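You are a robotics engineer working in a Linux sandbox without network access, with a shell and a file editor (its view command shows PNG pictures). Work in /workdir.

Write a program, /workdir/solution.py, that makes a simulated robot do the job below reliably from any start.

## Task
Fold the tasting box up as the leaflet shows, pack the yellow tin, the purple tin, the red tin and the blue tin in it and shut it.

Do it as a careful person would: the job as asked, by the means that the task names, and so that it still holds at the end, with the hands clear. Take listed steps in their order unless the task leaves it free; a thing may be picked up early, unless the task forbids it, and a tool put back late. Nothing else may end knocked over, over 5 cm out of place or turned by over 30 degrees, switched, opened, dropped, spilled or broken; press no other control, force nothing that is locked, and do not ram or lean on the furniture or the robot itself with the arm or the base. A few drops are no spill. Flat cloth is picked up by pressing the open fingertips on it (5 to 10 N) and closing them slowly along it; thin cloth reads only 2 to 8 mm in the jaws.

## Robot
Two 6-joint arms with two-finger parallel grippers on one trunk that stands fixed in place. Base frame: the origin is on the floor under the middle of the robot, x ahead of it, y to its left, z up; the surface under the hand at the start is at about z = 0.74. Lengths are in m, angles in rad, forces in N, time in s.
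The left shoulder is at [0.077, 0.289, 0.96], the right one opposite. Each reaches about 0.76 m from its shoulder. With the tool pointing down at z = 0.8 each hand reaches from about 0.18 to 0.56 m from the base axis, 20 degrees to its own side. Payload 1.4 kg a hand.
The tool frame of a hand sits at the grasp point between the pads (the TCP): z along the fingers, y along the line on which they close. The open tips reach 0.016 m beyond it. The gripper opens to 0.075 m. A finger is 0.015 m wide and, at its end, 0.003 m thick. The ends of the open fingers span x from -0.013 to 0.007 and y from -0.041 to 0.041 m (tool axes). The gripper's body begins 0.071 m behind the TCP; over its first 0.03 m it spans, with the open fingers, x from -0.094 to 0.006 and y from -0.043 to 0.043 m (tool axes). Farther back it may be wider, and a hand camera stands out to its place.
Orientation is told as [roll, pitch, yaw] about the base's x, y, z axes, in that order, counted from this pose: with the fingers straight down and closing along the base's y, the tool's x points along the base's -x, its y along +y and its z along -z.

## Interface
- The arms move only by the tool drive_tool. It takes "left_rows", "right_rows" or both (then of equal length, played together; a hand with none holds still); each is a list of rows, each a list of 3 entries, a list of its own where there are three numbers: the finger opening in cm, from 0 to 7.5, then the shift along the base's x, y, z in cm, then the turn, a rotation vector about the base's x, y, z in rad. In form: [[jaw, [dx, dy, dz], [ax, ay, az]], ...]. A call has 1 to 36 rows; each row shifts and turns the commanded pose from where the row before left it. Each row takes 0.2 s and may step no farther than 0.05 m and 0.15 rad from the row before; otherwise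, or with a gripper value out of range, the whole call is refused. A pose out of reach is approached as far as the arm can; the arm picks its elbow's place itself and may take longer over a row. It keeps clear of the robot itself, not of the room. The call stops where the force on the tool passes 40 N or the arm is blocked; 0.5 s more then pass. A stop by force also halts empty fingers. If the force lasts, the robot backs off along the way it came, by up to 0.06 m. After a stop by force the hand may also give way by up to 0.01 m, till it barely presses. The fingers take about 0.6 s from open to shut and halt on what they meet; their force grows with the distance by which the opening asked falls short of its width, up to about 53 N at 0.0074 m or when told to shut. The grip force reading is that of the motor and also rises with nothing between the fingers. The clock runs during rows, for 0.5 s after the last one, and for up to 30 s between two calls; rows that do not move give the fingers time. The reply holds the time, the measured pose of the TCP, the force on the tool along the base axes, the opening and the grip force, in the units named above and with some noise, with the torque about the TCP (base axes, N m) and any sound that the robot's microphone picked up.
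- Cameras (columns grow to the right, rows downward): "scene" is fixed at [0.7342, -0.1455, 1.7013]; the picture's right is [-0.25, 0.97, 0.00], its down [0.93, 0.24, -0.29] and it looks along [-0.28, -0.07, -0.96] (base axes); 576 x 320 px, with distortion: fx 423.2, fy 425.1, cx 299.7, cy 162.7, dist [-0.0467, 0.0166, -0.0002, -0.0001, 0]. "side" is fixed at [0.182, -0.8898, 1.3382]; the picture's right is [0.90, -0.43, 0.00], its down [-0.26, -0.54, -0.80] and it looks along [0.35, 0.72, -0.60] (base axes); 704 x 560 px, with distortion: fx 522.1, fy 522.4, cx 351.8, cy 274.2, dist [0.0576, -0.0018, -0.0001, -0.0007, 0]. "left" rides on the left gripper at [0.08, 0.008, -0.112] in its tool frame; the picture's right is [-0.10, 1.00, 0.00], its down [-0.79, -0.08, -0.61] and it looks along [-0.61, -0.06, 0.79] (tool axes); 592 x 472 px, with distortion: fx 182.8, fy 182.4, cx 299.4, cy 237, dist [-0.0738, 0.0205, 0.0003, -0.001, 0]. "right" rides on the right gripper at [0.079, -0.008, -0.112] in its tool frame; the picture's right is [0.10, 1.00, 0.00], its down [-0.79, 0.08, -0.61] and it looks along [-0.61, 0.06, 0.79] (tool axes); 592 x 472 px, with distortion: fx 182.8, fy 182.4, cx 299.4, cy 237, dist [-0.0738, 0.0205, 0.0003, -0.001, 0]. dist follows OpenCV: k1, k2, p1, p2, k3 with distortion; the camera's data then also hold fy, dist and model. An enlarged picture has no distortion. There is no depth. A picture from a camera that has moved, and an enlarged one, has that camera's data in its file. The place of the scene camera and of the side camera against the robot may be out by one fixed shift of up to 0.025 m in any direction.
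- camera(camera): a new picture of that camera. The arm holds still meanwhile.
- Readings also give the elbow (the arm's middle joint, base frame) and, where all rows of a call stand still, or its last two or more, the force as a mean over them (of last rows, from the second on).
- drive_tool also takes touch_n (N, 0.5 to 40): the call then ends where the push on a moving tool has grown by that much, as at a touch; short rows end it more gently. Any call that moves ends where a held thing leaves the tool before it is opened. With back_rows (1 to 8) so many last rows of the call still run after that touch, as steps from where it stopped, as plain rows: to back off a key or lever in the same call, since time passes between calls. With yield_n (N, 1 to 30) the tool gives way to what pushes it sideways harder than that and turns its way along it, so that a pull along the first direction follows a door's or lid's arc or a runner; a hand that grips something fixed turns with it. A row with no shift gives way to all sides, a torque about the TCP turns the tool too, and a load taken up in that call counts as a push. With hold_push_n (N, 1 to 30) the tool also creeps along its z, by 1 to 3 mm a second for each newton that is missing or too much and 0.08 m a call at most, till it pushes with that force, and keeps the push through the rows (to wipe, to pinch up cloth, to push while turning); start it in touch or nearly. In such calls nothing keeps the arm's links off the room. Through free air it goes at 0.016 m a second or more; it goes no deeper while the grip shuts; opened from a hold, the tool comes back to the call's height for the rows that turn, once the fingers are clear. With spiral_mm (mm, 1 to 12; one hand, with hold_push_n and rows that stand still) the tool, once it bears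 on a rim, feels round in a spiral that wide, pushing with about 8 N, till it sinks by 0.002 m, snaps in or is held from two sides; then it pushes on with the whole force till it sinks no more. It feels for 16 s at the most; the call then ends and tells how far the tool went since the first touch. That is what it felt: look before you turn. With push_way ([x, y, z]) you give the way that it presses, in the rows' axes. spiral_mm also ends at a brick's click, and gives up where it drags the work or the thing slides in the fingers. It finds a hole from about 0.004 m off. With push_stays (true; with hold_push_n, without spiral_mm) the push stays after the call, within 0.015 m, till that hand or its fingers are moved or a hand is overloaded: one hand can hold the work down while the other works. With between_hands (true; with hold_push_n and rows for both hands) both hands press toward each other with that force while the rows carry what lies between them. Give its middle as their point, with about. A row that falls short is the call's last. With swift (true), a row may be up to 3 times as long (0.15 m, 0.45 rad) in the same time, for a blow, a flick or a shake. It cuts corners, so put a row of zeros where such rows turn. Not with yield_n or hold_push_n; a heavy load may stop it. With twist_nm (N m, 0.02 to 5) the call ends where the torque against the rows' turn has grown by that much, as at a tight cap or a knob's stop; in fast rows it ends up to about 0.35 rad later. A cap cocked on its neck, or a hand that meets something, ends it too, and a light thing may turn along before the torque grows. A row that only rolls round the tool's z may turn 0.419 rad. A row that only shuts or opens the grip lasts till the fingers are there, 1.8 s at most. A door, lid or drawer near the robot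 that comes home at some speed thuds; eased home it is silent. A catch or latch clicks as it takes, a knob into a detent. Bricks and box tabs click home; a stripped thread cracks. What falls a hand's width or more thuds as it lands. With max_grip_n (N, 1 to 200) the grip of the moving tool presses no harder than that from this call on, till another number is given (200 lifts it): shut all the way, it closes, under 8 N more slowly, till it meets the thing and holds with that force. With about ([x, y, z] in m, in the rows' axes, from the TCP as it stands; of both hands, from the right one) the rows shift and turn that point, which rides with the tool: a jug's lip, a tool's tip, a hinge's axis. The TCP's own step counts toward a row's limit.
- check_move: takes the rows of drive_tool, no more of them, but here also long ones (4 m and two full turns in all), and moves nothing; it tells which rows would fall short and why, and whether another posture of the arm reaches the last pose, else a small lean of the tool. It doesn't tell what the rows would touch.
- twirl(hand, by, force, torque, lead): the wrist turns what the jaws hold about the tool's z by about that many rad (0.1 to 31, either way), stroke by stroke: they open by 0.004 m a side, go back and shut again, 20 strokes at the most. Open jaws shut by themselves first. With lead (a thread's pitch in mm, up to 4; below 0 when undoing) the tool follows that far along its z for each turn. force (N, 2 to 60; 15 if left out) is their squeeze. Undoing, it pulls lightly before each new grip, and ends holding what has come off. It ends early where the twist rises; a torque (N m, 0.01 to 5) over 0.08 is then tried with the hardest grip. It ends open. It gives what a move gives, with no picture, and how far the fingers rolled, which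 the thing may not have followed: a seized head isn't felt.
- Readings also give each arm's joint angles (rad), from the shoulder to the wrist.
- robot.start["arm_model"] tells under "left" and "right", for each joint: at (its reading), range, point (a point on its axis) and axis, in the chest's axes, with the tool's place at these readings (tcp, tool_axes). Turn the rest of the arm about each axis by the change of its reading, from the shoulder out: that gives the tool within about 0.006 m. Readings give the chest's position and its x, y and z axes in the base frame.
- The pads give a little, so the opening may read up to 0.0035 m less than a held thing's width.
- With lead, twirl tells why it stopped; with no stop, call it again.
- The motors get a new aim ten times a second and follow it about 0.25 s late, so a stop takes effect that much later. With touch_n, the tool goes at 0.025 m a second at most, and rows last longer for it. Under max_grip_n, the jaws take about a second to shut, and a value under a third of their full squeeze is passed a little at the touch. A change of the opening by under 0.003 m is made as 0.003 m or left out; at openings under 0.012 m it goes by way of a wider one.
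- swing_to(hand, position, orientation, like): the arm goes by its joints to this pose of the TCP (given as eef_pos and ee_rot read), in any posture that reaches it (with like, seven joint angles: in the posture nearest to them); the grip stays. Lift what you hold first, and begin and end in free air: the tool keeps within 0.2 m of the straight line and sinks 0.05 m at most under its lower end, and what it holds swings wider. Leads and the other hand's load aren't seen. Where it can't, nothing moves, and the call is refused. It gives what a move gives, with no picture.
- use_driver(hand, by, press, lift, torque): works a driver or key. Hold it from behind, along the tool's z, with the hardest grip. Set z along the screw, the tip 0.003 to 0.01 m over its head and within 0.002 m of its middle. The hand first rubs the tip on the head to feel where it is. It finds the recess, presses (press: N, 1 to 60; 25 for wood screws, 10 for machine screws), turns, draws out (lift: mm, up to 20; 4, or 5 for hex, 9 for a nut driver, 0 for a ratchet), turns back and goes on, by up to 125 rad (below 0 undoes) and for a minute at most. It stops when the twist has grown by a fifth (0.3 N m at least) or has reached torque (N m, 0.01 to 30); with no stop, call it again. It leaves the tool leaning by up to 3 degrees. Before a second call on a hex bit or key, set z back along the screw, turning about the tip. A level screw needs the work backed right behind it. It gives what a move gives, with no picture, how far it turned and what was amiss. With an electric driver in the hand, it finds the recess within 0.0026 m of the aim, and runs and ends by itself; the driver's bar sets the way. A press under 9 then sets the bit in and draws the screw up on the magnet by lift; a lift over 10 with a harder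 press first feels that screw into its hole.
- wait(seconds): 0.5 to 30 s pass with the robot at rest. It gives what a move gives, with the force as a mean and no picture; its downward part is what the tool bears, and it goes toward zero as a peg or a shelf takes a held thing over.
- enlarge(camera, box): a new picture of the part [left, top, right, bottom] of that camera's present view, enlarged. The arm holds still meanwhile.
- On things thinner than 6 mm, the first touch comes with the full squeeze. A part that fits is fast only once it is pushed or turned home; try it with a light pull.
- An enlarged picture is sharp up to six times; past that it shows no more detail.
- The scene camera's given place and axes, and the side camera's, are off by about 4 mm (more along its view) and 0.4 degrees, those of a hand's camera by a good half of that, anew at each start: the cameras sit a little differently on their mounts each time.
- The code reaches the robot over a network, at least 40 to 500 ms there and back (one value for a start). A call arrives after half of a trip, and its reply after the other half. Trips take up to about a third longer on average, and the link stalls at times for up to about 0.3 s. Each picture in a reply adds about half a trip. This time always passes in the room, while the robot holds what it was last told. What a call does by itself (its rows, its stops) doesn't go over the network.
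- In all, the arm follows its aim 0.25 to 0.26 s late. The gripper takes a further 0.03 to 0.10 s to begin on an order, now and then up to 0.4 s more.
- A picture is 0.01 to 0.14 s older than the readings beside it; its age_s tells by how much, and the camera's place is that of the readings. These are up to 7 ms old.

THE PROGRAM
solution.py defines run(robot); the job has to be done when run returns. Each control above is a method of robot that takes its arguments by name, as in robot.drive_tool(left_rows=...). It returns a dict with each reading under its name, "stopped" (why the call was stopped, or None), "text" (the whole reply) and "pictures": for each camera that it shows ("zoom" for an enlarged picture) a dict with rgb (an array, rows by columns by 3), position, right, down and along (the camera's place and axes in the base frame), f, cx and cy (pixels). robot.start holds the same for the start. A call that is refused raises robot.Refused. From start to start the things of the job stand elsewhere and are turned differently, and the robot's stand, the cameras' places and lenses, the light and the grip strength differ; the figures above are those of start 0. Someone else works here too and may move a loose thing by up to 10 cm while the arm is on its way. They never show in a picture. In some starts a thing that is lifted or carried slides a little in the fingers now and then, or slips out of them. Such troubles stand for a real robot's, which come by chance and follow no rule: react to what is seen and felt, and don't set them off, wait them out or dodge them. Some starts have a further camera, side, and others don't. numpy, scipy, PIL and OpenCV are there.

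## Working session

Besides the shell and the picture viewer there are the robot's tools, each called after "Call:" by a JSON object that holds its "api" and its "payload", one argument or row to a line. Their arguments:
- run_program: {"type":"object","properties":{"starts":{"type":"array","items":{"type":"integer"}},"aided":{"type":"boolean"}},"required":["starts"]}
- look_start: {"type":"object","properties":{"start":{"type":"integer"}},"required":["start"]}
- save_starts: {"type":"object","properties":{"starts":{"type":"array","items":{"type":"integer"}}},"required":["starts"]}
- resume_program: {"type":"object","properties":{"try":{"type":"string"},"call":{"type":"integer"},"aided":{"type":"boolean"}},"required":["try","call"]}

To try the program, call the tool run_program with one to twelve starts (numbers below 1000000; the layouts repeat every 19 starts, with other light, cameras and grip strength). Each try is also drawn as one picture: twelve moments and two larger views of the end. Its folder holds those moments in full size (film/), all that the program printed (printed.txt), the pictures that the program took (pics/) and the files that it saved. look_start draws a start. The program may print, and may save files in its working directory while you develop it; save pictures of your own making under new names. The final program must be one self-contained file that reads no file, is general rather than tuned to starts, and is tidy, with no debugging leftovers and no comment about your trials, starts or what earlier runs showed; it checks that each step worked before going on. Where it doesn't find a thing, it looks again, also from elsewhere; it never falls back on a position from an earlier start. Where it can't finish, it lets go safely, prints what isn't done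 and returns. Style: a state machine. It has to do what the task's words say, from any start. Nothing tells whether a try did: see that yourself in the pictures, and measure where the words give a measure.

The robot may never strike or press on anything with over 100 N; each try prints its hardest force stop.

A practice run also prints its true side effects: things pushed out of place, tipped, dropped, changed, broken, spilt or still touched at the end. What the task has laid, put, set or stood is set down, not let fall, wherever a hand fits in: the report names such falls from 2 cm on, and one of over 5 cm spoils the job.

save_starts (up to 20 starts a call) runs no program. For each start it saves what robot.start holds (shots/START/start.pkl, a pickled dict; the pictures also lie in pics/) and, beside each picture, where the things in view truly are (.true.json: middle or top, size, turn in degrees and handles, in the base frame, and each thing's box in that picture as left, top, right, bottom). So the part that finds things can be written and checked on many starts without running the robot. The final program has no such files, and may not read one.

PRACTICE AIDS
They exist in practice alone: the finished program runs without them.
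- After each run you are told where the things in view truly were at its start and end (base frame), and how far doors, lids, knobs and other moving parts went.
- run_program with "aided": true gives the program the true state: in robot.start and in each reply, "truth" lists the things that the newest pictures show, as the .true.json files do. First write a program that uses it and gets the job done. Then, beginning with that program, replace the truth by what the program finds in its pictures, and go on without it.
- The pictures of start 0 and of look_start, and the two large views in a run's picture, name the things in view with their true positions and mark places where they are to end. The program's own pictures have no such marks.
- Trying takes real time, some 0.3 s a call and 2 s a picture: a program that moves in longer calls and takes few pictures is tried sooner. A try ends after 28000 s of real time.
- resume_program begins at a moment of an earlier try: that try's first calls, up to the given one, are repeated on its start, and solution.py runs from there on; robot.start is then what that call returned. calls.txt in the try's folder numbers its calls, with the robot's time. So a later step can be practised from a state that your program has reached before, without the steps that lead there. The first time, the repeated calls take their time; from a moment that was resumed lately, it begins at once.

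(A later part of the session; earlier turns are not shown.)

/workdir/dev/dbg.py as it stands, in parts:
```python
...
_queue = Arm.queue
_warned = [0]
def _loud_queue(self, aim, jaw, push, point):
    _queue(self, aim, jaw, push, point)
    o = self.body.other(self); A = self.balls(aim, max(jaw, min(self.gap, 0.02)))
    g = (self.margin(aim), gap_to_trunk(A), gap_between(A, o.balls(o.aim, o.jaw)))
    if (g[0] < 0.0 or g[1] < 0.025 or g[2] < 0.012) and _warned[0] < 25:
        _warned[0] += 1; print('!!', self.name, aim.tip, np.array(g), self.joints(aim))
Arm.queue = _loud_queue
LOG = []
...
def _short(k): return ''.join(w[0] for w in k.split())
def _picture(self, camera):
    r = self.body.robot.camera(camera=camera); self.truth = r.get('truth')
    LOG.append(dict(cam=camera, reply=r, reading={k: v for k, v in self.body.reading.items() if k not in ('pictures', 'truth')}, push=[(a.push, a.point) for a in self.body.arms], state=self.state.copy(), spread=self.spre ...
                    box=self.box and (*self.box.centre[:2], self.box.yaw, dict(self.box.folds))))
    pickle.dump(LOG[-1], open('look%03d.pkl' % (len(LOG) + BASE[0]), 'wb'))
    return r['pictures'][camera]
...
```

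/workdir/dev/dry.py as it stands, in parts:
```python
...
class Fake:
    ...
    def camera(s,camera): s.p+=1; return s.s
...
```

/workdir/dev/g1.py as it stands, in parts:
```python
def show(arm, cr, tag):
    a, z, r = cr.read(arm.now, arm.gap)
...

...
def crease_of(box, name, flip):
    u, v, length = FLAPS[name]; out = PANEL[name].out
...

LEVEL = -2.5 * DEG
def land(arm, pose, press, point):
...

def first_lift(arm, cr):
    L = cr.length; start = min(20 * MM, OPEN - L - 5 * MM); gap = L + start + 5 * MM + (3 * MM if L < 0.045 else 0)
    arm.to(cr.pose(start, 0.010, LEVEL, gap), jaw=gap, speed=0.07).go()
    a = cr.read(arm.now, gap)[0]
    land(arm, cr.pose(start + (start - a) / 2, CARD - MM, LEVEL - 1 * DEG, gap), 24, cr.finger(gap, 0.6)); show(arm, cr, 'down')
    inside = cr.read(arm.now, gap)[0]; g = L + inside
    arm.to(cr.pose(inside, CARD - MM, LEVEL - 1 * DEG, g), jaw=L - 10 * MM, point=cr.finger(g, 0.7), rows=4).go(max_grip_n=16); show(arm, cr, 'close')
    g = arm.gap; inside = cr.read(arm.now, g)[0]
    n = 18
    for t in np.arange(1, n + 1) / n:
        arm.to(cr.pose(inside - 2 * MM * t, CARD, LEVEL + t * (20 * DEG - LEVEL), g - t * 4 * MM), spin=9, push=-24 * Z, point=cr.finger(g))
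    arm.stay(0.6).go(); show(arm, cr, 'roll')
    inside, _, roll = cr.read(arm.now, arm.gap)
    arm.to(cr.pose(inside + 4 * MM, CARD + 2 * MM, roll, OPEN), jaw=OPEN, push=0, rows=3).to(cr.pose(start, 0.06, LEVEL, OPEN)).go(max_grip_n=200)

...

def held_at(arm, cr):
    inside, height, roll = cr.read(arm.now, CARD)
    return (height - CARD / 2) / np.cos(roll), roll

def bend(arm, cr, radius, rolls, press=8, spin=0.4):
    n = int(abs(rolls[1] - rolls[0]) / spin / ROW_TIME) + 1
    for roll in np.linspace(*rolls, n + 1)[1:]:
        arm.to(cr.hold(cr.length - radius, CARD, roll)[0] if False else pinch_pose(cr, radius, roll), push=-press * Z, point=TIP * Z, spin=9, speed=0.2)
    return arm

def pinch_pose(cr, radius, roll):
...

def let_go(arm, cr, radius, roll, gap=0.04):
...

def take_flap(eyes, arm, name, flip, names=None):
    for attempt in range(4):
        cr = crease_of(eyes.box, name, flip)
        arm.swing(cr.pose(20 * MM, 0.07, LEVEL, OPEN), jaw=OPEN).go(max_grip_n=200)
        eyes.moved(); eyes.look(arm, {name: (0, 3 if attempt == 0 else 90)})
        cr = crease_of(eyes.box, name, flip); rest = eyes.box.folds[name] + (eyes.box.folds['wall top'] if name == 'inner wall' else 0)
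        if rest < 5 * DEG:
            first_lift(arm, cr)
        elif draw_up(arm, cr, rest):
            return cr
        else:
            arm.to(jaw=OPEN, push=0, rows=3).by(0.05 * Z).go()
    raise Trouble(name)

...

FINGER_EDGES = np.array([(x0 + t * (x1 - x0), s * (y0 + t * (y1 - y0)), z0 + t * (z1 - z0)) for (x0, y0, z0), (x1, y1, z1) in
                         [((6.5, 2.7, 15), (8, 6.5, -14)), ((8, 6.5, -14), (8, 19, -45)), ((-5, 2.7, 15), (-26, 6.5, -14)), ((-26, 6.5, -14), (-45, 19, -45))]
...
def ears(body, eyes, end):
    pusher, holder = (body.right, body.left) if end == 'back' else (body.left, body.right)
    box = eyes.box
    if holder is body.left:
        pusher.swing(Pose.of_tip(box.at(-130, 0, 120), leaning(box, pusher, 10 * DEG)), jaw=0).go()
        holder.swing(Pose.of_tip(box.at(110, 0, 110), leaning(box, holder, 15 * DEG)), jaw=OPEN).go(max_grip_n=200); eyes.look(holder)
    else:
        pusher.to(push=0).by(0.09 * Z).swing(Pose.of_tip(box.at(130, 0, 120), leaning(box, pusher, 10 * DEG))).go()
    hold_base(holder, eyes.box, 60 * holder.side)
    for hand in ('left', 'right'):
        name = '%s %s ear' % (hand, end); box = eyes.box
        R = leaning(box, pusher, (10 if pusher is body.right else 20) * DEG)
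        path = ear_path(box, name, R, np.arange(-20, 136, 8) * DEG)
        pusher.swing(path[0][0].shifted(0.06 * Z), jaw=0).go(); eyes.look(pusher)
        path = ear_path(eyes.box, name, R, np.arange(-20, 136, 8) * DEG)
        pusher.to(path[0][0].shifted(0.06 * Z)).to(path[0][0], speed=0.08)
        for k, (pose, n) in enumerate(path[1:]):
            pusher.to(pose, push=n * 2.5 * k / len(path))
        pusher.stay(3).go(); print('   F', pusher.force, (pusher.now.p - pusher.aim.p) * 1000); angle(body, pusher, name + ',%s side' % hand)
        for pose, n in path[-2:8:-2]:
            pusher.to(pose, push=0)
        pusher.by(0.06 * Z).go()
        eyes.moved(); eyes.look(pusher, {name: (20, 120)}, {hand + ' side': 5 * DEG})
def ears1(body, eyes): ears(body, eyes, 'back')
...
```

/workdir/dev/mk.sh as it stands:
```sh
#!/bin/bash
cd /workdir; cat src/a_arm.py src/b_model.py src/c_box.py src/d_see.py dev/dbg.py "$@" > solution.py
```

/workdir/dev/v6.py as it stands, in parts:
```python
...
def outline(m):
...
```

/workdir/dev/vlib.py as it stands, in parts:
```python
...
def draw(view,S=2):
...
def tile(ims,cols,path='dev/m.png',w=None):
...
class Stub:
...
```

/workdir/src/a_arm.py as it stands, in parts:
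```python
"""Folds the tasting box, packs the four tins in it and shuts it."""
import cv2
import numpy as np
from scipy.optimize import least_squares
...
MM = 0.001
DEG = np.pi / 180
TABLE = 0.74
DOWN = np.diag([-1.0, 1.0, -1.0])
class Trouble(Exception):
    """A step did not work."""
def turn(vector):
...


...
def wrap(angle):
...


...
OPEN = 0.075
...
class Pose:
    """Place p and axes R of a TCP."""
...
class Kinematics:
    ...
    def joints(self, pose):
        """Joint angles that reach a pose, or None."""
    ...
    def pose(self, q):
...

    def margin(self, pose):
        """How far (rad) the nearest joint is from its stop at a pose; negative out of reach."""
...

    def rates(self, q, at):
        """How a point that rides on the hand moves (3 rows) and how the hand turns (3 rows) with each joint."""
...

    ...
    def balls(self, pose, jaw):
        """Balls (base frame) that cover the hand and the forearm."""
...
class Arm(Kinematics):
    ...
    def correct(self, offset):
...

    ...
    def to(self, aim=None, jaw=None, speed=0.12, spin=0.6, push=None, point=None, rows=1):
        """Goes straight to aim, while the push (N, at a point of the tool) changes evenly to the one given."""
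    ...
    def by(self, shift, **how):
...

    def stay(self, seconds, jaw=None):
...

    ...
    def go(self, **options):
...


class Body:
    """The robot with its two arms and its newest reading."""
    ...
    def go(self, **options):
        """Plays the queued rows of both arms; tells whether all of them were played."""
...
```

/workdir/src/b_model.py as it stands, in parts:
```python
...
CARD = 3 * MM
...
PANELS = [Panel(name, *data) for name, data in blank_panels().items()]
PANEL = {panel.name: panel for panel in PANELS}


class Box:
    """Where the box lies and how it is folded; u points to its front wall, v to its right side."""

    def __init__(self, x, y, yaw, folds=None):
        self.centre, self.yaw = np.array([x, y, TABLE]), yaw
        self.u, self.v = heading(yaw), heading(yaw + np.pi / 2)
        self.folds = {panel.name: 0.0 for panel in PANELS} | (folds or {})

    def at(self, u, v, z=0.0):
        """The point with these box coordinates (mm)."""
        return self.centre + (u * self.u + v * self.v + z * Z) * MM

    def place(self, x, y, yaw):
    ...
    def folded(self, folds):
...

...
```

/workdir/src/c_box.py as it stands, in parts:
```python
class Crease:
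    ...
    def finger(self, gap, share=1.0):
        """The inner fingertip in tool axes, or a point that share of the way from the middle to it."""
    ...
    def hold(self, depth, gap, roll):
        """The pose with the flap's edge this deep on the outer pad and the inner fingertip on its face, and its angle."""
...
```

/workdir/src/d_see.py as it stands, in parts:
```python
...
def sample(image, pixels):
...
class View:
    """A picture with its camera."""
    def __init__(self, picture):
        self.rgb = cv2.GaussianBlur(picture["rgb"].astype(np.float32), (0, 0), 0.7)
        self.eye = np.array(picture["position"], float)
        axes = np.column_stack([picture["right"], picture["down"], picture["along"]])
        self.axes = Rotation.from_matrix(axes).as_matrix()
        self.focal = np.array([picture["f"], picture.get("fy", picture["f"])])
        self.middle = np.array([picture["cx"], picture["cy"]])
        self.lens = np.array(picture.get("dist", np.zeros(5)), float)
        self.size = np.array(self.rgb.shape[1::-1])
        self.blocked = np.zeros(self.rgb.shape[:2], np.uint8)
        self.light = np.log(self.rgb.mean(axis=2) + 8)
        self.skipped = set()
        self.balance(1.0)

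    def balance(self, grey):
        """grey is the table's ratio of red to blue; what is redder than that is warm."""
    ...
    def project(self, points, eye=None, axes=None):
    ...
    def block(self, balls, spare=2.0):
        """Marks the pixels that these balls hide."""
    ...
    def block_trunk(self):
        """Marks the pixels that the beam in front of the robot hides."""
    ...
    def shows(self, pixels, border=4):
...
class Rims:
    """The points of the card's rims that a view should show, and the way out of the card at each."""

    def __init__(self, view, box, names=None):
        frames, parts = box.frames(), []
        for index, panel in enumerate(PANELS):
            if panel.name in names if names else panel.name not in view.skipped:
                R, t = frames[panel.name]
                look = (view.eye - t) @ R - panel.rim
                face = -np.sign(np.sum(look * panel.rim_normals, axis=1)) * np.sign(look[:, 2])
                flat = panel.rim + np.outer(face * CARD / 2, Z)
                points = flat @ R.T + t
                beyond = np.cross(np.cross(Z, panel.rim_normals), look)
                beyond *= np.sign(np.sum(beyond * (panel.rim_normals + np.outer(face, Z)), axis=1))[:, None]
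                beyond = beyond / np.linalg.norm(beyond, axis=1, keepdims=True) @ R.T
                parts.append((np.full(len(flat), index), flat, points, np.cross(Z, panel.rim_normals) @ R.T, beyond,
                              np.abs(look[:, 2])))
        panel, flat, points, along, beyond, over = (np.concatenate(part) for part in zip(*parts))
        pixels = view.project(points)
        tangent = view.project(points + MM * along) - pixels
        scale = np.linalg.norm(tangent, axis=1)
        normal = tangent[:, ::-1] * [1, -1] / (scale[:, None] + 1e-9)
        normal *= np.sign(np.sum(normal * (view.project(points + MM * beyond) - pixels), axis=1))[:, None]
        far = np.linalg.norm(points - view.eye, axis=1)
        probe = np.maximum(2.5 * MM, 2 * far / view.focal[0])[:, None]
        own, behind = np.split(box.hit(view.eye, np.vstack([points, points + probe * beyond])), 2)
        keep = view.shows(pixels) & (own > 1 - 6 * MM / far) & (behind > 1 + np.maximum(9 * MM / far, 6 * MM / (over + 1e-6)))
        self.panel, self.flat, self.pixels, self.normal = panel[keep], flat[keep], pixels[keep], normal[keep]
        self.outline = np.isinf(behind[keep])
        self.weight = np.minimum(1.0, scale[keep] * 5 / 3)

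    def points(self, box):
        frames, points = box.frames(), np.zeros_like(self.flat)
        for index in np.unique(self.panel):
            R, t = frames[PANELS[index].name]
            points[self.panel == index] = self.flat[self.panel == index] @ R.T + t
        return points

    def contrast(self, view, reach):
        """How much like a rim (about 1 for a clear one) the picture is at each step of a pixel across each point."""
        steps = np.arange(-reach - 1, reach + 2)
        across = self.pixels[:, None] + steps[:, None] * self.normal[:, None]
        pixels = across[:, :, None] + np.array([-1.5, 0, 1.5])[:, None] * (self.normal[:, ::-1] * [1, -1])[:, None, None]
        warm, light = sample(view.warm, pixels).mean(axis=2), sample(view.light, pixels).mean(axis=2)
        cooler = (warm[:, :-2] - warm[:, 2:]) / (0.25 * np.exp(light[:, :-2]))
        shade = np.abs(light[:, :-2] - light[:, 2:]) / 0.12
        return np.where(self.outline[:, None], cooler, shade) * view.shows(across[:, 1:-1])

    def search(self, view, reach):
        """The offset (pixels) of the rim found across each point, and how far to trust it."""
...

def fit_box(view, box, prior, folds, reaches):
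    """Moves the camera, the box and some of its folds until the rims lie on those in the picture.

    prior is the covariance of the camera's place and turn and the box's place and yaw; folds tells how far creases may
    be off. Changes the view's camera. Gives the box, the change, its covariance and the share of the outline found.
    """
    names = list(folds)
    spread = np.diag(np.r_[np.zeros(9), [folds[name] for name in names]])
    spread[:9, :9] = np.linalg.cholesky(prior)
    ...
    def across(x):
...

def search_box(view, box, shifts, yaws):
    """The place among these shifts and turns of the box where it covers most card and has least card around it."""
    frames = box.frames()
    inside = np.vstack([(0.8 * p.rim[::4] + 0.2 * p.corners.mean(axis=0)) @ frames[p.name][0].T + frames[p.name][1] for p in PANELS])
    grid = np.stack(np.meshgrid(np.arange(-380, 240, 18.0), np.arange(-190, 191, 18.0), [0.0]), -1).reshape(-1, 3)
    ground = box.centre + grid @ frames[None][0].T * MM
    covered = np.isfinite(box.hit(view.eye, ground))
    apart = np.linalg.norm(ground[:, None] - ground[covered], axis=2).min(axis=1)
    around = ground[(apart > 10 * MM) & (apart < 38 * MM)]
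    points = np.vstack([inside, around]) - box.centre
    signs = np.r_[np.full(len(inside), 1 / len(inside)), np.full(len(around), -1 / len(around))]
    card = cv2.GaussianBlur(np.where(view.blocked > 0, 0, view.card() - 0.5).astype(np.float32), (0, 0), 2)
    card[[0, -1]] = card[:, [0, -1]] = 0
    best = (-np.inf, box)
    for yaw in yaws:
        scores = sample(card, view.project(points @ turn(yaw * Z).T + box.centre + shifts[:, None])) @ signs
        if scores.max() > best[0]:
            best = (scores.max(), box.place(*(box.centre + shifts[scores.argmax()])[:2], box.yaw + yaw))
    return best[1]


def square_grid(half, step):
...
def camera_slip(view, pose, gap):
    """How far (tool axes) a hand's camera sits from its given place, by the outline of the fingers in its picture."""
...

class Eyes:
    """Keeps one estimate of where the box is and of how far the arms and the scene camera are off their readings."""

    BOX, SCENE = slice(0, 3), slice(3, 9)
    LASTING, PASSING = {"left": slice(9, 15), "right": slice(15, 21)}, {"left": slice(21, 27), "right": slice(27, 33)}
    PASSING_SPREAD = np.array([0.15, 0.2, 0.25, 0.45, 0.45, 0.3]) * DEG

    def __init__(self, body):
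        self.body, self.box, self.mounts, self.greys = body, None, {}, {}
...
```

View /workdir/dev/m.png

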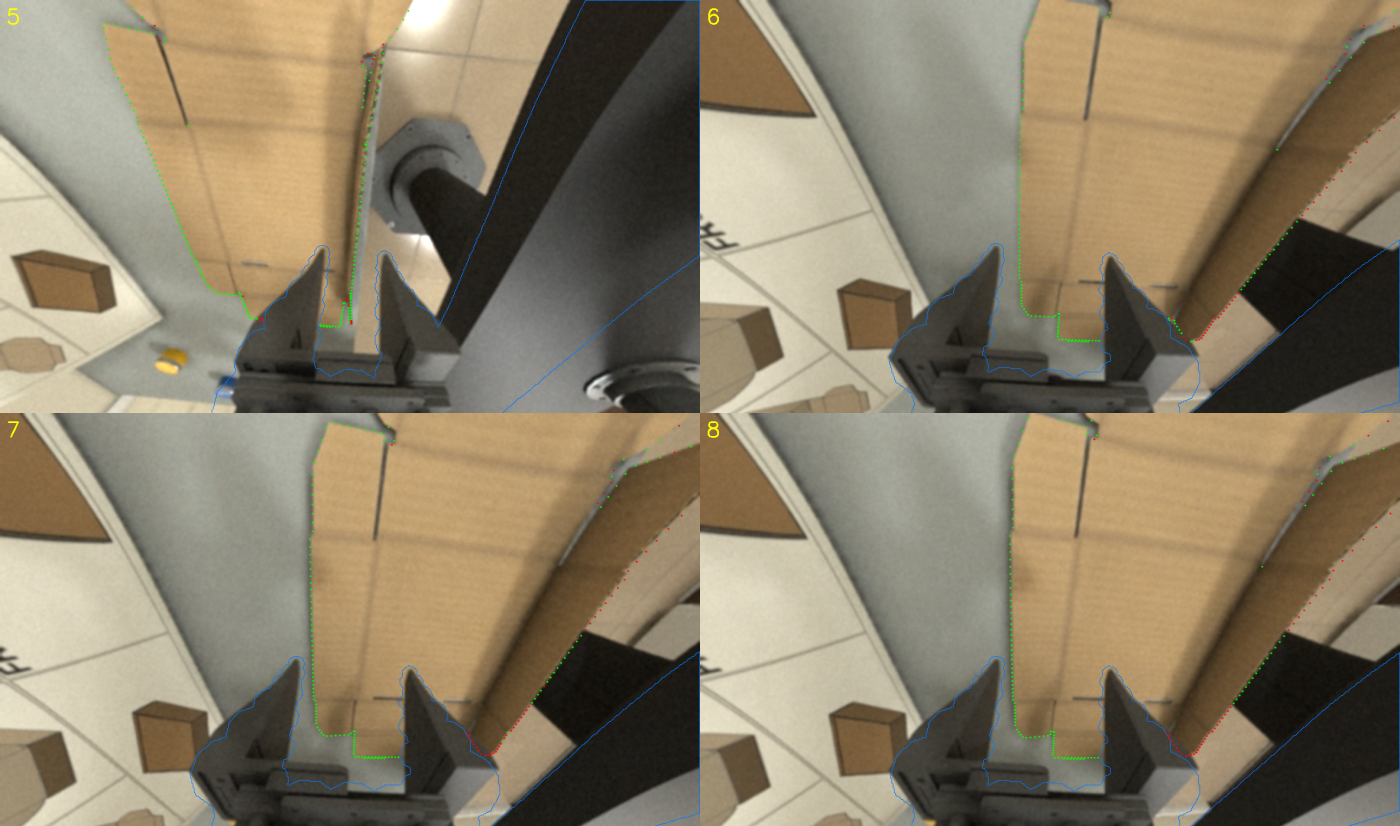

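```bash
cd /workdir && python3 - <<'EOF'
s=open('src/d_see.py').read()
# --- rims
s=s.replace('''        self.skipped = set()
''','')
s=s.replace('''    def __init__(self, view, box, names=None):
        frames, parts = box.frames(), []
        for index, panel in enumerate(PANELS):
            if panel.name in names if names else panel.name not in view.skipped:
''','''    def __init__(self, view, box, names):
        frames, parts = box.frames(), []
        for index, panel in enumerate(PANELS):
            if panel.name in names:
''')
s=s.replace('''                parts.append((np.full(len(flat), index), flat, points, np.cross''','''                parts.append((np.full(len(flat), index), points, np.cross''')
s=s.replace('''        panel, flat, points, along, beyond, over =''','''        panel, points, along, beyond, over =''')
s=s.replace('''        self.panel, self.flat, self.pixels, self.normal = panel[keep], flat[keep], pixels[keep], normal[keep]
''','''        self.panel, self.points, self.pixels, self.normal = panel[keep], points[keep], pixels[keep], normal[keep]
''')
a=s.index('    def points(self, box):'); b=s.index('    def contrast(self')
s=s[:a]+'''    def slopes(self, view, box):
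        """How far (pixels) each point moves across its rim with the camera's place and turn, the box's, and each fold."""
        pull = np.column_stack([np.sum((view.project(self.points + 1e-5 * way) - self.pixels) * self.normal, axis=1) / 1e-5
                                for way in np.eye(3)])
        columns = [-pull, -np.cross(self.points - view.eye, pull), pull[:, :2], np.cross(self.points - box.centre, pull)[:, 2:]]
        frames = box.frames()
        for index, panel in enumerate(PANELS):
            R, t = frames[panel.name]
            swing = np.cross(self.points - R @ panel.crease - t, pull) @ R @ np.cross(panel.out, Z)
            columns.append((swing * CARRIES[index, self.panel])[:, None])
        return np.hstack(columns)

'''+s[b:]
s=s.replace('''        return np.where(self.outline[:, None], cooler, shade) * view.shows(across[:, 1:-1])
''','''        shown = view.shows(across[:, 1:-1])
        on_grey = self.outline & ((warm / np.exp(light))[:, -2:].min(axis=1) < 0.2)
        return np.where(on_grey[:, None], cooler, np.where(self.outline[:, None], np.maximum(cooler, 0.5 * shade), shade)) * shown
''')
a=s.index('def fit_box('); b=s.index('def search_box(')
s=s[:a]+'''def fit_box(view, box, prior, names, reaches):
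    """Moves the camera, the box and its folds until the rims of the named panels lie on those in the picture.

    prior is the covariance of the camera's place and turn, the box's place and yaw, and the folds. Gives the box, the
    change, its covariance, and how much of the outline was found and should have been.
    """
    spread, start, view = np.linalg.cholesky(prior), box, copy.copy(view)
    eye, axes, x = view.eye, view.axes, np.zeros(len(prior))
    for reach in reaches:
        rims = Rims(view, box, names)
        if rims.outline.sum() < 15:
            return start, np.zeros(len(prior)), prior, 0.0, 1.0
        offset, trust = rims.search(view, reach)
        slope, step = rims.slopes(view, box) @ spread, np.zeros(len(x))
        for width in (reach, reach / 2, reach / 3, reach / 4, reach / 4):
            weight = trust / (1 + ((offset - slope @ step) / max(width, 0.8)) ** 2) ** 2 / (0.7 + 0.25 * reach) ** 2
            system = slope.T @ (slope * weight[:, None]) + np.eye(len(x))
            step = np.linalg.solve(system, slope.T @ (weight * offset) - x)
        x = x + step
        change = spread @ x
        view.eye, view.axes = eye + change[:3], turn(change[3:6]) @ axes
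        box = Box(*(start.centre[:2] + change[6:8]), start.yaw + change[8],
                  {panel.name: start.folds[panel.name] + d for panel, d in zip(PANELS, change[9:])})
    found = (np.abs(offset - slope @ step) < 1.3) & (trust > 0.1)
    DEBUG[:] = (rims, offset, trust, found, view)
    weight = rims.weight * rims.outline
    return box, change, spread @ np.linalg.solve(system, spread.T), weight @ found, weight.sum()


DEBUG = []


def scan_fold(view, box, name, angles, names):
    """For each angle of a crease, how well the rims of the named panels are borne out by the picture."""
    scores = []
    for angle in angles:
        rims = Rims(view, box.folded({name: angle}), names)
        contrast = rims.contrast(view, 2) * [0.6, 0.9, 1, 0.9, 0.6] if len(rims.panel) else np.zeros((0, 1))
        scores.append(rims.weight @ (np.clip(contrast.max(axis=1), 0, 1) - np.where(rims.outline, 0.45, 0.3)))
    return np.array(scores)


'''+s[b:]
a=s.index('class Eyes:')
s=s[:a]+'''class Belief:
    """Where the box is, how it is folded and how far the arms and the scene camera are off, with the covariance."""

    BOX, FOLDS, SCENE = slice(0, 3), slice(3, 3 + len(PANELS)), slice(20, 26)
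    LASTING, PASSING = {"left": slice(26, 32), "right": slice(32, 38)}, {"left": slice(38, 44), "right": slice(44, 50)}
    PASSING_SPREAD = np.array([0.15, 0.2, 0.25, 0.45, 0.45, 0.3]) * DEG

    def __init__(self):
        lasting = np.array([0.5, 0.7, 0.9, 1.8, 1.8, 2.5]) * DEG
        self.box, self.errors, self.found, self.share = Box(0.38, -0.1, 90 * DEG), np.zeros(50), 0.0, 0.0
        self.spread = np.diag(np.r_[np.ones(3), [0.1 * DEG] * len(PANELS), [0.013] * 3, [0.3 * DEG] * 3, lasting, lasting,
                                    np.tile(self.PASSING_SPREAD, 2)] ** 2)

    def offset(self, arm):
        return self.errors[self.LASTING[arm.name]] + self.errors[self.PASSING[arm.name]]

    def forget(self, part, spread):
        self.spread[part, :] = self.spread[:, part] = 0
        self.spread[part, part] = np.diag(np.square(spread))

    def moved(self, shift=0.003, yaw=1 * DEG, to=None):
        """The box may have moved by about this much, from where it was or from the place given."""
        self.box = self.box if to is None else self.box.place(*to)
        self.spread[self.BOX, self.BOX] += np.diag(np.square([shift, shift, yaw]))

    def expect(self, name, angle, doubt):
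        """A crease should now stand at about this angle (degrees)."""
        index = 3 + NAMES.index(name)
        self.box = self.box.folded({name: angle * DEG})
        self.forget(slice(index, index + 1), [doubt * DEG])

    def doubt(self, name):
        index = 3 + NAMES.index(name)
        return np.sqrt(self.spread[index, index])

    def placed(self, view):
        """The view with its camera where it is believed to be."""
        view = copy.copy(view)
        if view.arm:
            hand = view.arm.pose(view.joints + self.offset(view.arm))
            view.eye, view.axes = hand.p + hand.R @ view.mount[0], hand.R @ view.mount[1]
        else:
            view.eye, view.axes = view.mount[0] + self.errors[20:23], turn(self.errors[23:26]) @ view.mount[1]
        return view

    def fit(self, view, names, reaches):
        """Learns from the rims of the named panels in a view."""
        view, link = self.placed(view), np.zeros((26, len(self.errors)))
        link[6:, :20] = np.eye(20)
        if view.arm:
            link[:6, self.LASTING[view.arm.name]] = link[:6, self.PASSING[view.arm.name]] = view.arm.rates(view.joints, view.eye)
        else:
            link[:6, self.SCENE] = np.eye(6)
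        prior = link @ self.spread @ link.T + np.diag(np.r_[[0.2 * MM] * 3, [0.1 * DEG] * 3, [1e-5] * 20] ** 2)
        self.box, change, spread, self.found, due = fit_box(view, self.box, prior, names, reaches)
        gain = np.linalg.solve(prior, link @ self.spread).T
        self.errors += gain @ change
        self.spread -= gain @ (prior - spread) @ gain.T
        self.share = self.found / due

    def after(self, view):
        """The belief after a view: first the panels whose folds are known are fitted, then the others are sought."""
        unknown = [name for name in NAMES if self.doubt(name) > 6 * DEG]
        known = [name for name in NAMES if not any(name in carried_by(each) for each in unknown)]
        first, second = copy.deepcopy(self), copy.deepcopy(self)
        first.fit(view, known, (14, 9, 5, 3, 2))
        if not unknown:
            return first
        placed = first.placed(view)
        for name in unknown:
            loose = {each for other in unknown[unknown.index(name) + 1:] for each in carried_by(other)}
            steps = np.arange(-2.5 * self.doubt(name), 2.5 * self.doubt(name), 2.5 * DEG)
            steps = steps[(self.box.folds[name] + steps > -4 * DEG) | ("ear" in name)]
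            scores = scan_fold(placed, first.box, name, self.box.folds[name] + steps, set(carried_by(name)) - loose)
            scores -= 0.5 * (steps / self.doubt(name)) ** 2
            best = scores.argmax()
            likely = np.exp(0.7 * (scores - scores[best]))
            doubt = np.sqrt(np.average((steps - steps[best]) ** 2, weights=likely))
            first.box = first.box.folded({name: self.box.folds[name] + steps[best]})
            first.expect(name, first.box.folds[name] / DEG, max(4, doubt / DEG))
        second = copy.deepcopy(first)
        second.moved(0.001, 0.3 * DEG)
        second.fit(view, NAMES, (4, 3, 2))
        return second


class Eyes:
    """Takes pictures and keeps the belief."""

    def __init__(self, body):
        self.body, self.belief, self.mounts, self.greys = body, Belief(), {}, {}

    @property
    def box(self):
        return self.belief.box

    def picture(self, camera):
        return self.body.robot.camera(camera=camera)["pictures"][camera]

    def view(self, arm=None):
        """A new picture of a hand's camera or the scene camera, with the arms masked."""
        name = arm.name if arm else "scene"
        view = View(self.picture(name))
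        view.arm, view.mount = arm, (view.eye, view.axes)
        if arm:
            read = arm.read
            if name not in self.mounts:
                self.mounts[name] = ((view.eye - read.p) @ read.R + camera_slip(view, read, arm.gap), read.R.T @ view.axes)
            view.mount, view.joints = self.mounts[name], arm.joints(arm.now) - arm.offset
            self.belief.spread[Belief.PASSING[name], Belief.PASSING[name]] += np.diag(Belief.PASSING_SPREAD ** 2)
        view = self.belief.placed(view)
        for other in self.body.arms:
            view.block(other.balls(other.now, other.gap), 2 if other is arm else 10)
        view.block_trunk()
        pixels = view.project(square_grid(0.3, 0.01) * [0.55, 1, 0] + [0.42, -0.05, TABLE])
        colours = sample(view.rgb, pixels)[view.shows(pixels)] + 1
        if len(colours) > 800 or name not in self.greys:
            self.greys[name] = np.percentile(colours[:, 0] / colours[:, 2], 15) if len(colours) else 1.15
        view.balance(self.greys[name])
        return view

    def look(self, arm=None, far=0.12, turned=30 * DEG):
        """Looks at the box, and seeks it that far around if it is not where it should be; tells whether it was found."""
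        view = self.view(arm)
        self.belief.moved(0.002, 0.6 * DEG)
        best = self.belief.after(view)
        if best.share < 0.8:
            place = search_box(view, self.box, square_grid(far, far / 15), np.linspace(-turned, turned, 17))
            if np.linalg.norm(place.centre - best.box.centre) > 0.008 or abs(place.yaw - best.box.yaw) > 4 * DEG:
                other = copy.deepcopy(self.belief)
                other.box = place
                other.forget(Belief.BOX, [0.02, 0.02, 6 * DEG])
                best = max(best, other.after(view), key=lambda belief: belief.found * belief.share)
        self.share = best.share
        if best.share > 0.5:
            self.belief = best
            for each in self.body.arms:
                each.correct(best.offset(each))
        self.seen = self.belief.placed(view)
        return best.share > 0.5
'''
s=s.replace("first, second = copy.deepcopy(self), copy.deepcopy(self)","first = copy.deepcopy(self)").replace('''        second = copy.deepcopy(first)
        second.moved(0.001, 0.3 * DEG)
        second.fit(view, NAMES, (4, 3, 2))
        return second
''','''        first.moved(0.001, 0.3 * DEG)
        first.fit(view, NAMES, (4, 3, 2))
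        return first
''')
open('src/d_see.py','w').write(s)
s=open('src/b_model.py').read()
s=s.replace('''PANEL = {panel.name: panel for panel in PANELS}
''','''PANEL = {panel.name: panel for panel in PANELS}
NAMES = list(PANEL)


def carried_by(name):
    """A panel and all that hangs on it."""
    names = [name]
    for panel in PANELS:
        if panel.parent in names:
            names.append(panel.name)
    return names


CARRIES = np.array([[other in carried_by(name) and name != "base" for other in NAMES] for name in NAMES])
''').replace('np.array([x, y, TABLE]), yaw','np.array([x, y, TABLE]), yaw')
open('src/b_model.py','w').write(s)
s=open('src/a_arm.py').read()
s=s.replace('import cv2\n','import copy\n\nimport cv2\n')
open('src/a_arm.py','w').write(s)
EOF
cat dev/vlib.py; python3 -c "
exec(open('src/a_arm.py').read()+open('src/b_model.py').read()); print(len(PANELS))"
```

```text
import sys, json, glob, pickle, time
exec(''.join(open('/workdir/src/'+f).read() for f in('a_arm.py','b_model.py','d_see.py')))
np.set_printoptions(precision=3, suppress=True, linewidth=170)
def things(n):
    th={}
    for f in glob.glob(f'shots/{n}/pics/*.true.json'):
        for t in json.load(open(f))['things']: th[t['name'],str(t.get('centre'))]=t
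    return list(th.values())
def exact_box(T):
    th={t['name'].replace('tasting box ','').replace('lid wing','wing').replace('lid flap','tuck'):t for t in T}
    b=th['tasting box']; box=Box(b['centre'][0],b['centre'][1],(b['yaw']-90)*DEG,{k:t['now']*DEG for k,t in th.items() if 'now' in t})
    loc={'right side':(0,106.5),'left side':(0,-106.5),'front wall':(106.5,0),'back wall':(-106.5,0),'lid':(-208,0),'wall top':(135,0)}
    def res(x):
        B=box.place(*x); r=[(B.centre[:2]-b['centre'][:2])/0.0003,[(x[2]-box.yaw)/(0.3*DEG)]]
        r+=[(B.point(k,*p)[:2]-th[k]['centre'][:2])/0.0003 for k,p in loc.items() if k in th]
        return np.concatenate(r)
    return box.place(*least_squares(res,[*box.centre[:2],box.yaw],x_scale=0.01).x)
def draw(view,S=2):
    im=cv2.resize(np.clip(view.rgb,0,255).astype(np.uint8)[:,:,::-1],None,fx=S,fy=S,interpolation=cv2.INTER_CUBIC).copy()
    bl=cv2.resize(view.blocked,None,fx=S,fy=S,interpolation=cv2.INTER_NEAREST); cs,_=cv2.findContours(bl,cv2.RETR_LIST,cv2.CHAIN_APPROX_NONE); cv2.drawContours(im,cs,-1,(255,120,0),1)
    if hasattr(view,'debug'):
        rims,off,tr,found,_=view.debug
        for p,f,o in zip(rims.pixels,found,rims.outline):
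            cv2.circle(im,tuple(np.round(((p+0.5)*S-0.5)*16).astype(int)),16,((0,255,0) if o else (255,255,0)) if f else ((0,0,255) if o else (255,0,255)),-1,cv2.LINE_AA,4)
    return im
def tile(ims,cols,path='dev/m.png',w=None):
    if w: ims=[cv2.resize(i,(w,int(i.shape[0]*w/i.shape[1])),interpolation=cv2.INTER_AREA) for i in ims]
    H=max(i.shape[0] for i in ims); W=max(i.shape[1] for i in ims)
    ims=[np.pad(i,((0,H-i.shape[0]),(0,W-i.shape[1]),(0,0))) for i in ims]; ims+=[ims[0]*0]*(-len(ims)%cols)
    cv2.imwrite(path,np.vstack([np.hstack(ims[i:i+cols]) for i in range(0,len(ims),cols)]))
def readpose(d,h): return Pose(d[h+'_eef_pos'],Rotation.from_euler('xyz',d[h+'_ee_rot']).as_matrix()@DOWN)
KIN={'left':Kinematics(1),'right':Kinematics(-1)}
def table_grey(view,box):
    a=np.linspace(0,2*np.pi,200); P=np.array([box.at(-60+300*np.cos(t),170*np.sin(t)) for t in a]); px=view.project(P); c=sample(view.rgb,px)[view.shows(px)]
    return np.percentile(c[:,0]/c[:,2],30)
class Stub:
    def __init__(s,d): s.start=d
def set_reading(body,d):
    body.reading=d
    for a in body.arms: a.give_up()
17
```

```bash
cd /workdir && python3 - <<'EOF'
s=open('src/d_see.py').read()
s=s.replace('''        self.spread -= gain @ (prior - spread) @ gain.T
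''','''        self.spread -= gain @ (prior - spread) @ gain.T
        self.spread = (self.spread + self.spread.T) / 2
''')
open('src/d_see.py','w').write(s)
s=open('dev/dbg.py').read()
a=s.index('def _picture(')
s=s[:a]+'''def _pack(b): return dict(errors=b.errors.copy(), spread=b.spread.copy(), box=(*b.box.centre[:2], b.box.yaw, dict(b.box.folds)))
def _unpack(d):
    b = Belief(); b.errors, b.spread, b.box = d['errors'], d['spread'], Box(*d['box']); return b
def _picture(self, camera):
    r = self.body.robot.camera(camera=camera); self.truth = r.get('truth')
    LOG.append(0)
    pickle.dump(dict(cam=camera, reply=r, reading={k: v for k, v in self.body.reading.items() if k not in ('pictures', 'truth')}, push=[(a.push, a.point) for a in self.body.arms],
                     belief=_pack(self.belief), mounts=dict(self.mounts), greys=dict(self.greys)), open('look%03d.pkl' % (len(LOG) + BASE[0]), 'wb'))
    return r['pictures'][camera]
Eyes.picture = _picture
BASE = [0]
def _names(T): return {t['name'].replace('tasting box ', '').replace('lid wing', 'wing').replace('lid flap', 'tuck'): t for t in T or []}
def _report(self, arm, loose):
    b = self.box; th = _names(self.truth); t = th.get('tasting box')
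    print('  look%d %s q%.2f' % (len(LOG) + BASE[0], arm.name[0] if arm else 's', self.share), '%.3f %.3f %.0f' % (*b.centre[:2], b.yaw / DEG), 'err %.0f %.0f %.0f tilt %.0f' % (*((b.centre - t['centre'])[:2] * 1000), wrap(b.yaw - (t['yaw'] - 90) * DEG) / DEG, t['tilt']) if t else '',
          ' '.join('%s=%.0f~%.0f/%s' % (_short(k), b.folds[k] / DEG, self.belief.doubt(k) / DEG, '%.0f' % th[k]['now'] if k in th else '?') for k in b.folds if k != 'base' and (k in loose or k in th and abs(th[k]['now'] - b.folds[k] / DEG) > 4)))
_look = Eyes.look
def _loud_look(self, arm=None, *a, **k):
    loose = [n for n in NAMES if self.belief.doubt(n) > 4 * DEG]
    ok = _look(self, arm, *a, **k); _report(self, arm, loose)
    return ok
Eyes.look = _loud_look
def save(name, body, eyes, **extra):
    d = dict(belief=_pack(eyes.belief), mounts=eyes.mounts, greys=eyes.greys, n=len(LOG) + BASE[0],
             arms=[(a.aim.p, a.aim.R, a.command.p, a.command.R, a.jaw, a.push, a.point, a.offset) for a in body.arms], reading={k: v for k, v in body.reading.items() if k not in ('pictures', 'truth')}, extra=extra)
    pickle.dump(d, open('save_%s.pkl' % name, 'wb')); print('SAVED', name, 't%.1f' % body.reading['t'])
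def load(blob, body, eyes):
    import base64
    d = pickle.loads(base64.b64decode(blob)); BASE[0] = d['n']; body.reading = d['reading']
    eyes.belief, eyes.mounts, eyes.greys = _unpack(d['belief']), d['mounts'], d['greys']
    for a, (p, R, cp, cR, a.jaw, a.push, a.point, a.offset) in zip(body.arms, d['arms']): a.aim, a.command = Pose(p, R), Pose(cp, cR)
    return d['extra']
def angle(body, arm, name):
    r = body.robot.camera(camera=arm.name if arm else 'scene')
    th = _names(r.get('truth'))
    print('      true', ' '.join('%s=%.1f' % (_short(k), th[k]['now']) for k in name.split(',') if k in th), 'tasting box' in th and (th['tasting box']['centre'], th['tasting box']['tilt'])); return th
'''
s=s.replace("_warned[0] < 25","_warned[0] < 12 and np.linalg.norm(aim.tip - _warned[1]) > 0.01").replace("_warned = [0]","_warned = [0, np.zeros(3)]").replace("_warned[0] += 1;","_warned[0] += 1; _warned[1] = aim.tip;")
open('dev/dbg.py','w').write(s)
s=open('dev/vlib.py').read()
s=s.replace("""    if hasattr(view,'debug'):
        rims,off,tr,found,_=view.debug""","""    if DEBUG:
        rims,off,tr,found,_=DEBUG""")
open('dev/vlib.py','w').write(s)
open('dev/looks.py','w').write('''# looks.py RUN cols width n n n: replays logged looks (suffix t: with the true folds)
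import sys, json, glob, pickle, time
src=''.join(open('/workdir/'+f).read() for f in('src/a_arm.py','src/b_model.py','src/c_box.py','src/d_see.py','dev/dbg.py'))
exec(src); exec(open('/workdir/dev/vlib.py').read().split('\\n',2)[2])
def restore(path):
    e=pickle.load(open(path,'rb')); body=Body(Stub(e['reading'])); eyes=Eyes(body)
    eyes.belief,eyes.mounts,eyes.greys=_unpack(e['belief']),e['mounts'],e['greys']; eyes.truth=e['reply'].get('truth')
    for a,(f,p) in zip(body.arms,e['push']): a.push,a.point=f,p; a.correct(eyes.belief.offset(a))
    eyes.picture=lambda cam:e['reply']['pictures'][cam]
    return e,body,eyes,getattr(body,e['cam'],None)
def true_folds(e): return {k:t['now']*DEG for k,t in _names(e['reply'].get('truth',[])).items() if 'now' in t}
if __name__=='__main__':
    d=glob.glob(f'/workdir/runs/{sys.argv[1]}*')[0]; ims=[]
    for n in sys.argv[4:]:
        e,body,eyes,arm=restore(f'{d}/look{int(n.rstrip("tr")):03d}.pkl')
        if n.endswith('t'):
            for k,a in true_folds(e).items(): eyes.belief.expect(k,a/DEG,0.3)
        t0=time.time(); eyes.look(arm); v=eyes.seen; print('   %.1f s'%(time.time()-t0))
        if n.endswith('r'): DEBUG.clear()
        v.rgb=v.rgb*min(1.6,150/np.median(v.rgb[...,0])); im=draw(v)[:760 if arm else 640]; cv2.putText(im,n,(10,40),0,1.2,(0,255,255),2); ims.append(im)
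    tile(ims,int(sys.argv[2]),w=int(sys.argv[3]))
''')
s=open('dev/g1.py').read()
a=s.index('def first_lift'); b=s.index('def held_at')
s=s[:a]+'''def meet_edge(arm, cr, inside, reach, gap, press):
    """Sets the hand down astride the flap and closes till the outer pad is on its edge; corrects the crease by the touch."""
    level = -np.arcsin(CARD / gap) - 1 * DEG
    arm.to(cr.pose(inside, 0.011, level, gap), jaw=gap, speed=0.07).go(max_grip_n=200)
    miss = inside - cr.read(arm.now, gap)[0]
    land(arm, cr.pose(inside + miss / 2, CARD - MM, level, gap), press, cr.finger(gap, 0.55)); show(arm, cr, 'down')
    inside, height, _ = cr.read(arm.now, gap)
    cr.place = cr.place + (height - CARD) * Z
    gap = min(gap - 4 * MM, reach + inside + MM)
    while gap > reach - 12 * MM:
        arm.to(cr.pose(inside, CARD - MM / 2, level, gap), jaw=gap, point=cr.finger(gap, 0.6), rows=2).go(); show(arm, cr, 'close')
        if arm.grip > 3:
            return True
        gap -= 3.5 * MM
    return False

def first_lift(arm, cr):
    L = cr.length; start = min(19 * MM, OPEN - L - 6 * MM)
    if meet_edge(arm, cr, start, L, min(OPEN, L + start + 9 * MM), 24):
        g = arm.gap; inside = cr.read(arm.now, g)[0]
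        n = 18
        for t in np.arange(1, n + 1) / n:
            arm.to(cr.pose(inside - 2 * MM * t, CARD, LEVEL + t * (20 * DEG - LEVEL), g - t * 4 * MM), jaw=L - 10 * MM, spin=9, push=-24 * Z, point=cr.finger(g, min(1, 0.7 + 3 * t)))
        arm.stay(0.6).go(max_grip_n=15); show(arm, cr, 'roll')
    inside, _, roll = cr.read(arm.now, arm.gap)
    arm.to(cr.pose(inside + 4 * MM, CARD + 2 * MM, roll, OPEN), jaw=OPEN, push=0, rows=3).to(cr.pose(start, 0.06, LEVEL, OPEN)).go(max_grip_n=200)

def pinched(arm):
    return 1.4 * MM < arm.gap < 5 * MM and arm.grip > 5

def draw_up(arm, cr, rest, most=25 * DEG, press=13):
    reach = cr.length * np.cos(rest)
    if not meet_edge(arm, cr, 5 * MM, reach, min(OPEN, reach + 16 * MM), press):
        return False
    inside, _, roll = cr.read(arm.now, arm.gap)
    cr.place = cr.place + (arm.gap - inside - reach) * cr.out
    depth, gap = max(5 * MM, cr.length * np.sin(rest) - 1.5 * MM), arm.jaw
    while gap > 0:
        gap = gap - 5 * MM if gap > 9 * MM else 0
        roll = min(most, roll + 6 * DEG) if gap < cr.length else roll
        pose, th = cr.hold(depth, max(CARD, gap + 2 * MM * (gap > 0)), roll)
        arm.to(pose, jaw=gap, point=cr.finger(gap), rows=3).go()
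        if arm.grip < 1.5 and gap > 0:
            show(arm, cr, 'lost'); return False
    show(arm, cr, 'drawn')
    if not pinched(arm):
        arm.stay(0.6).go(); show(arm, cr, 'drawn')
    return pinched(arm)

'''+s[b:]
a=s.index('def take_flap'); b=s.index('FINGER_EDGES')
s=s[:a]+'''def take_flap(eyes, arm, name, flip):
    for attempt in range(5):
        cr = crease_of(eyes.box, name, flip)
        arm.swing(cr.pose(20 * MM, 0.07, LEVEL, OPEN), jaw=OPEN).go(max_grip_n=200)
        eyes.look(arm)
        cr = crease_of(eyes.box, name, flip); rest = eyes.box.folds[name] + (eyes.box.folds['wall top'] if name == 'inner wall' else 0)
        if rest < 5 * DEG:
            first_lift(arm, cr)
            eyes.belief.expect(name, 8, 5)
        elif draw_up(arm, cr, rest):
            return cr
        else:
            arm.to(jaw=OPEN, push=0, rows=3).by(0.05 * Z).go()
            eyes.belief.expect(name, rest / DEG + 15, 20)
        eyes.belief.moved()
    raise Trouble(name)

def begin(body, eyes):
    body.left.swing(Pose([0.28, 0.28, 0.92], DOWN)); body.right.swing(Pose([0.33, -0.15, 0.93], DOWN)).go()
    eyes.belief.forget(Belief.BOX, [0.02, 0.02, 0.1])
    eyes.look(None, 0.24, 64 * DEG); eyes.look(body.right)

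def most_roll(arm, cr, radius, wanted):
    return next(r for r in np.arange(wanted, 0, -2 * DEG) if arm.margin(pinch_pose(cr, radius, r)) > 0.06)

WORK = (0.36, -0.12, 88 * DEG)
def side(body, eyes, name, s, drag):
    R = body.right
    cr = take_flap(eyes, R, name, s); radius, roll = held_at(R, cr)
    if drag:
        bend(R, cr, radius, (roll, 0), 3).go(max_grip_n=35)
        eyes.belief.moved(0.005, 3 * DEG, WORK); cr = crease_of(eyes.box, name, s); roll = 0
        R.to(pinch_pose(cr, radius, 0), push=0, speed=0.06, spin=0.25).go(); show(R, cr, 'drag')
    top = most_roll(R, cr, radius, 50 * DEG)
    bend(R, cr, radius, (roll, top), 14).stay(5).go(max_grip_n=20); show(R, cr, 'over'); angle(body, R, name)
    bend(R, cr, radius, (top, -3 * DEG), 3, 0.6); let_go(R, cr, radius, -3 * DEG)
    eyes.belief.moved(0.008, 3 * DEG); eyes.belief.expect(name, 82, 10)
    for e in ('front', 'back'): eyes.belief.expect(name.replace('side', e + ' ear'), -4, 3)
    R.swing(crease_of(eyes.box, name, s).pose(80 * MM, 0.10, 0, 0.04)).go(); eyes.look(R)

def side1(body, eyes): side(body, eyes, 'right side', 1, True)
def side2(body, eyes): side(body, eyes, 'left side', -1, False)

'''+s[b:]
s=s.replace("eyes.moved(); eyes.look(pusher, {name: (20, 120)}, {hand + ' side': 5 * DEG})","eyes.belief.expect(name, 72, 15); eyes.belief.expect(hand + ' side', eyes.box.folds[hand + ' side'] / DEG, 4); eyes.look(pusher)")
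s=s.replace("cr.hold(cr.length - radius, CARD, roll)[0] if False else ","")
open('dev/g1.py','w').write(s)
EOF
dev/mk.sh dev/g1.py dev/main.py; echo "STEPS=['begin','side1','side2','ears1','ears2']" >> solution.py; mkdir -p /tmp/dry && cd /tmp/dry && ln -sfn /workdir/shots shots && cp /workdir/solution.py . && timeout 200 python3 - <<'EOF'
import pickle,runpy,time,json,glob
g=runpy.run_path('solution.py')
class S:
    def __init__(s,n):
        s.start=pickle.load(open(f'shots/{n}/start.pkl','rb')); s.start['truth']=json.load(open(f'shots/{n}/pics/000_scene.true.json'))['things']
    def camera(s,camera): return s.start
for n in (0,2,7,11,17,18):
    b=g['Body'](S(n)); e=g['Eyes'](b); t=time.time(); e.belief.forget(g['Belief'].BOX,[0.02,0.02,0.1]); e.look(None,0.24,1.1); e.look(b.right); print(time.time()-t)
EOF
```

```text
  look1 s q0.99 0.332 -0.224 73 err -13 -15 -1 tilt 0 
  look2 r q0.95 0.334 -0.214 74 err -11 -5 0 tilt 0 
1.5433375835418701
  look3 s q0.98 0.255 -0.115 78 err -5 -3 -0 tilt 0 
  look4 r q0.95 0.265 -0.115 78 err 5 -3 -0 tilt 0 
0.8631494045257568
  look5 s q0.99 0.389 -0.072 70 err -9 -1 -0 tilt 0 
  look6 r q0.96 0.395 -0.075 70 err -3 -4 -0 tilt 0 
0.846991777420044
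  look7 s q1.00 0.377 0.059 125 err -6 24 -0 tilt 0 
  look8 r q0.93 0.379 0.039 125 err -4 4 -0 tilt 0 
0.8207604885101318
  look9 s q1.00 0.484 -0.174 53 err -8 9 1 tilt 0 
  look10 r q0.98 0.482 -0.184 52 err -10 -1 0 tilt 0 
0.8511431217193604
  look11 s q0.99 0.351 -0.153 85 err -16 -3 -0 tilt 0 
  look12 r q0.95 0.372 -0.154 85 err 5 -4 -0 tilt 0 
0.857499361038208
```

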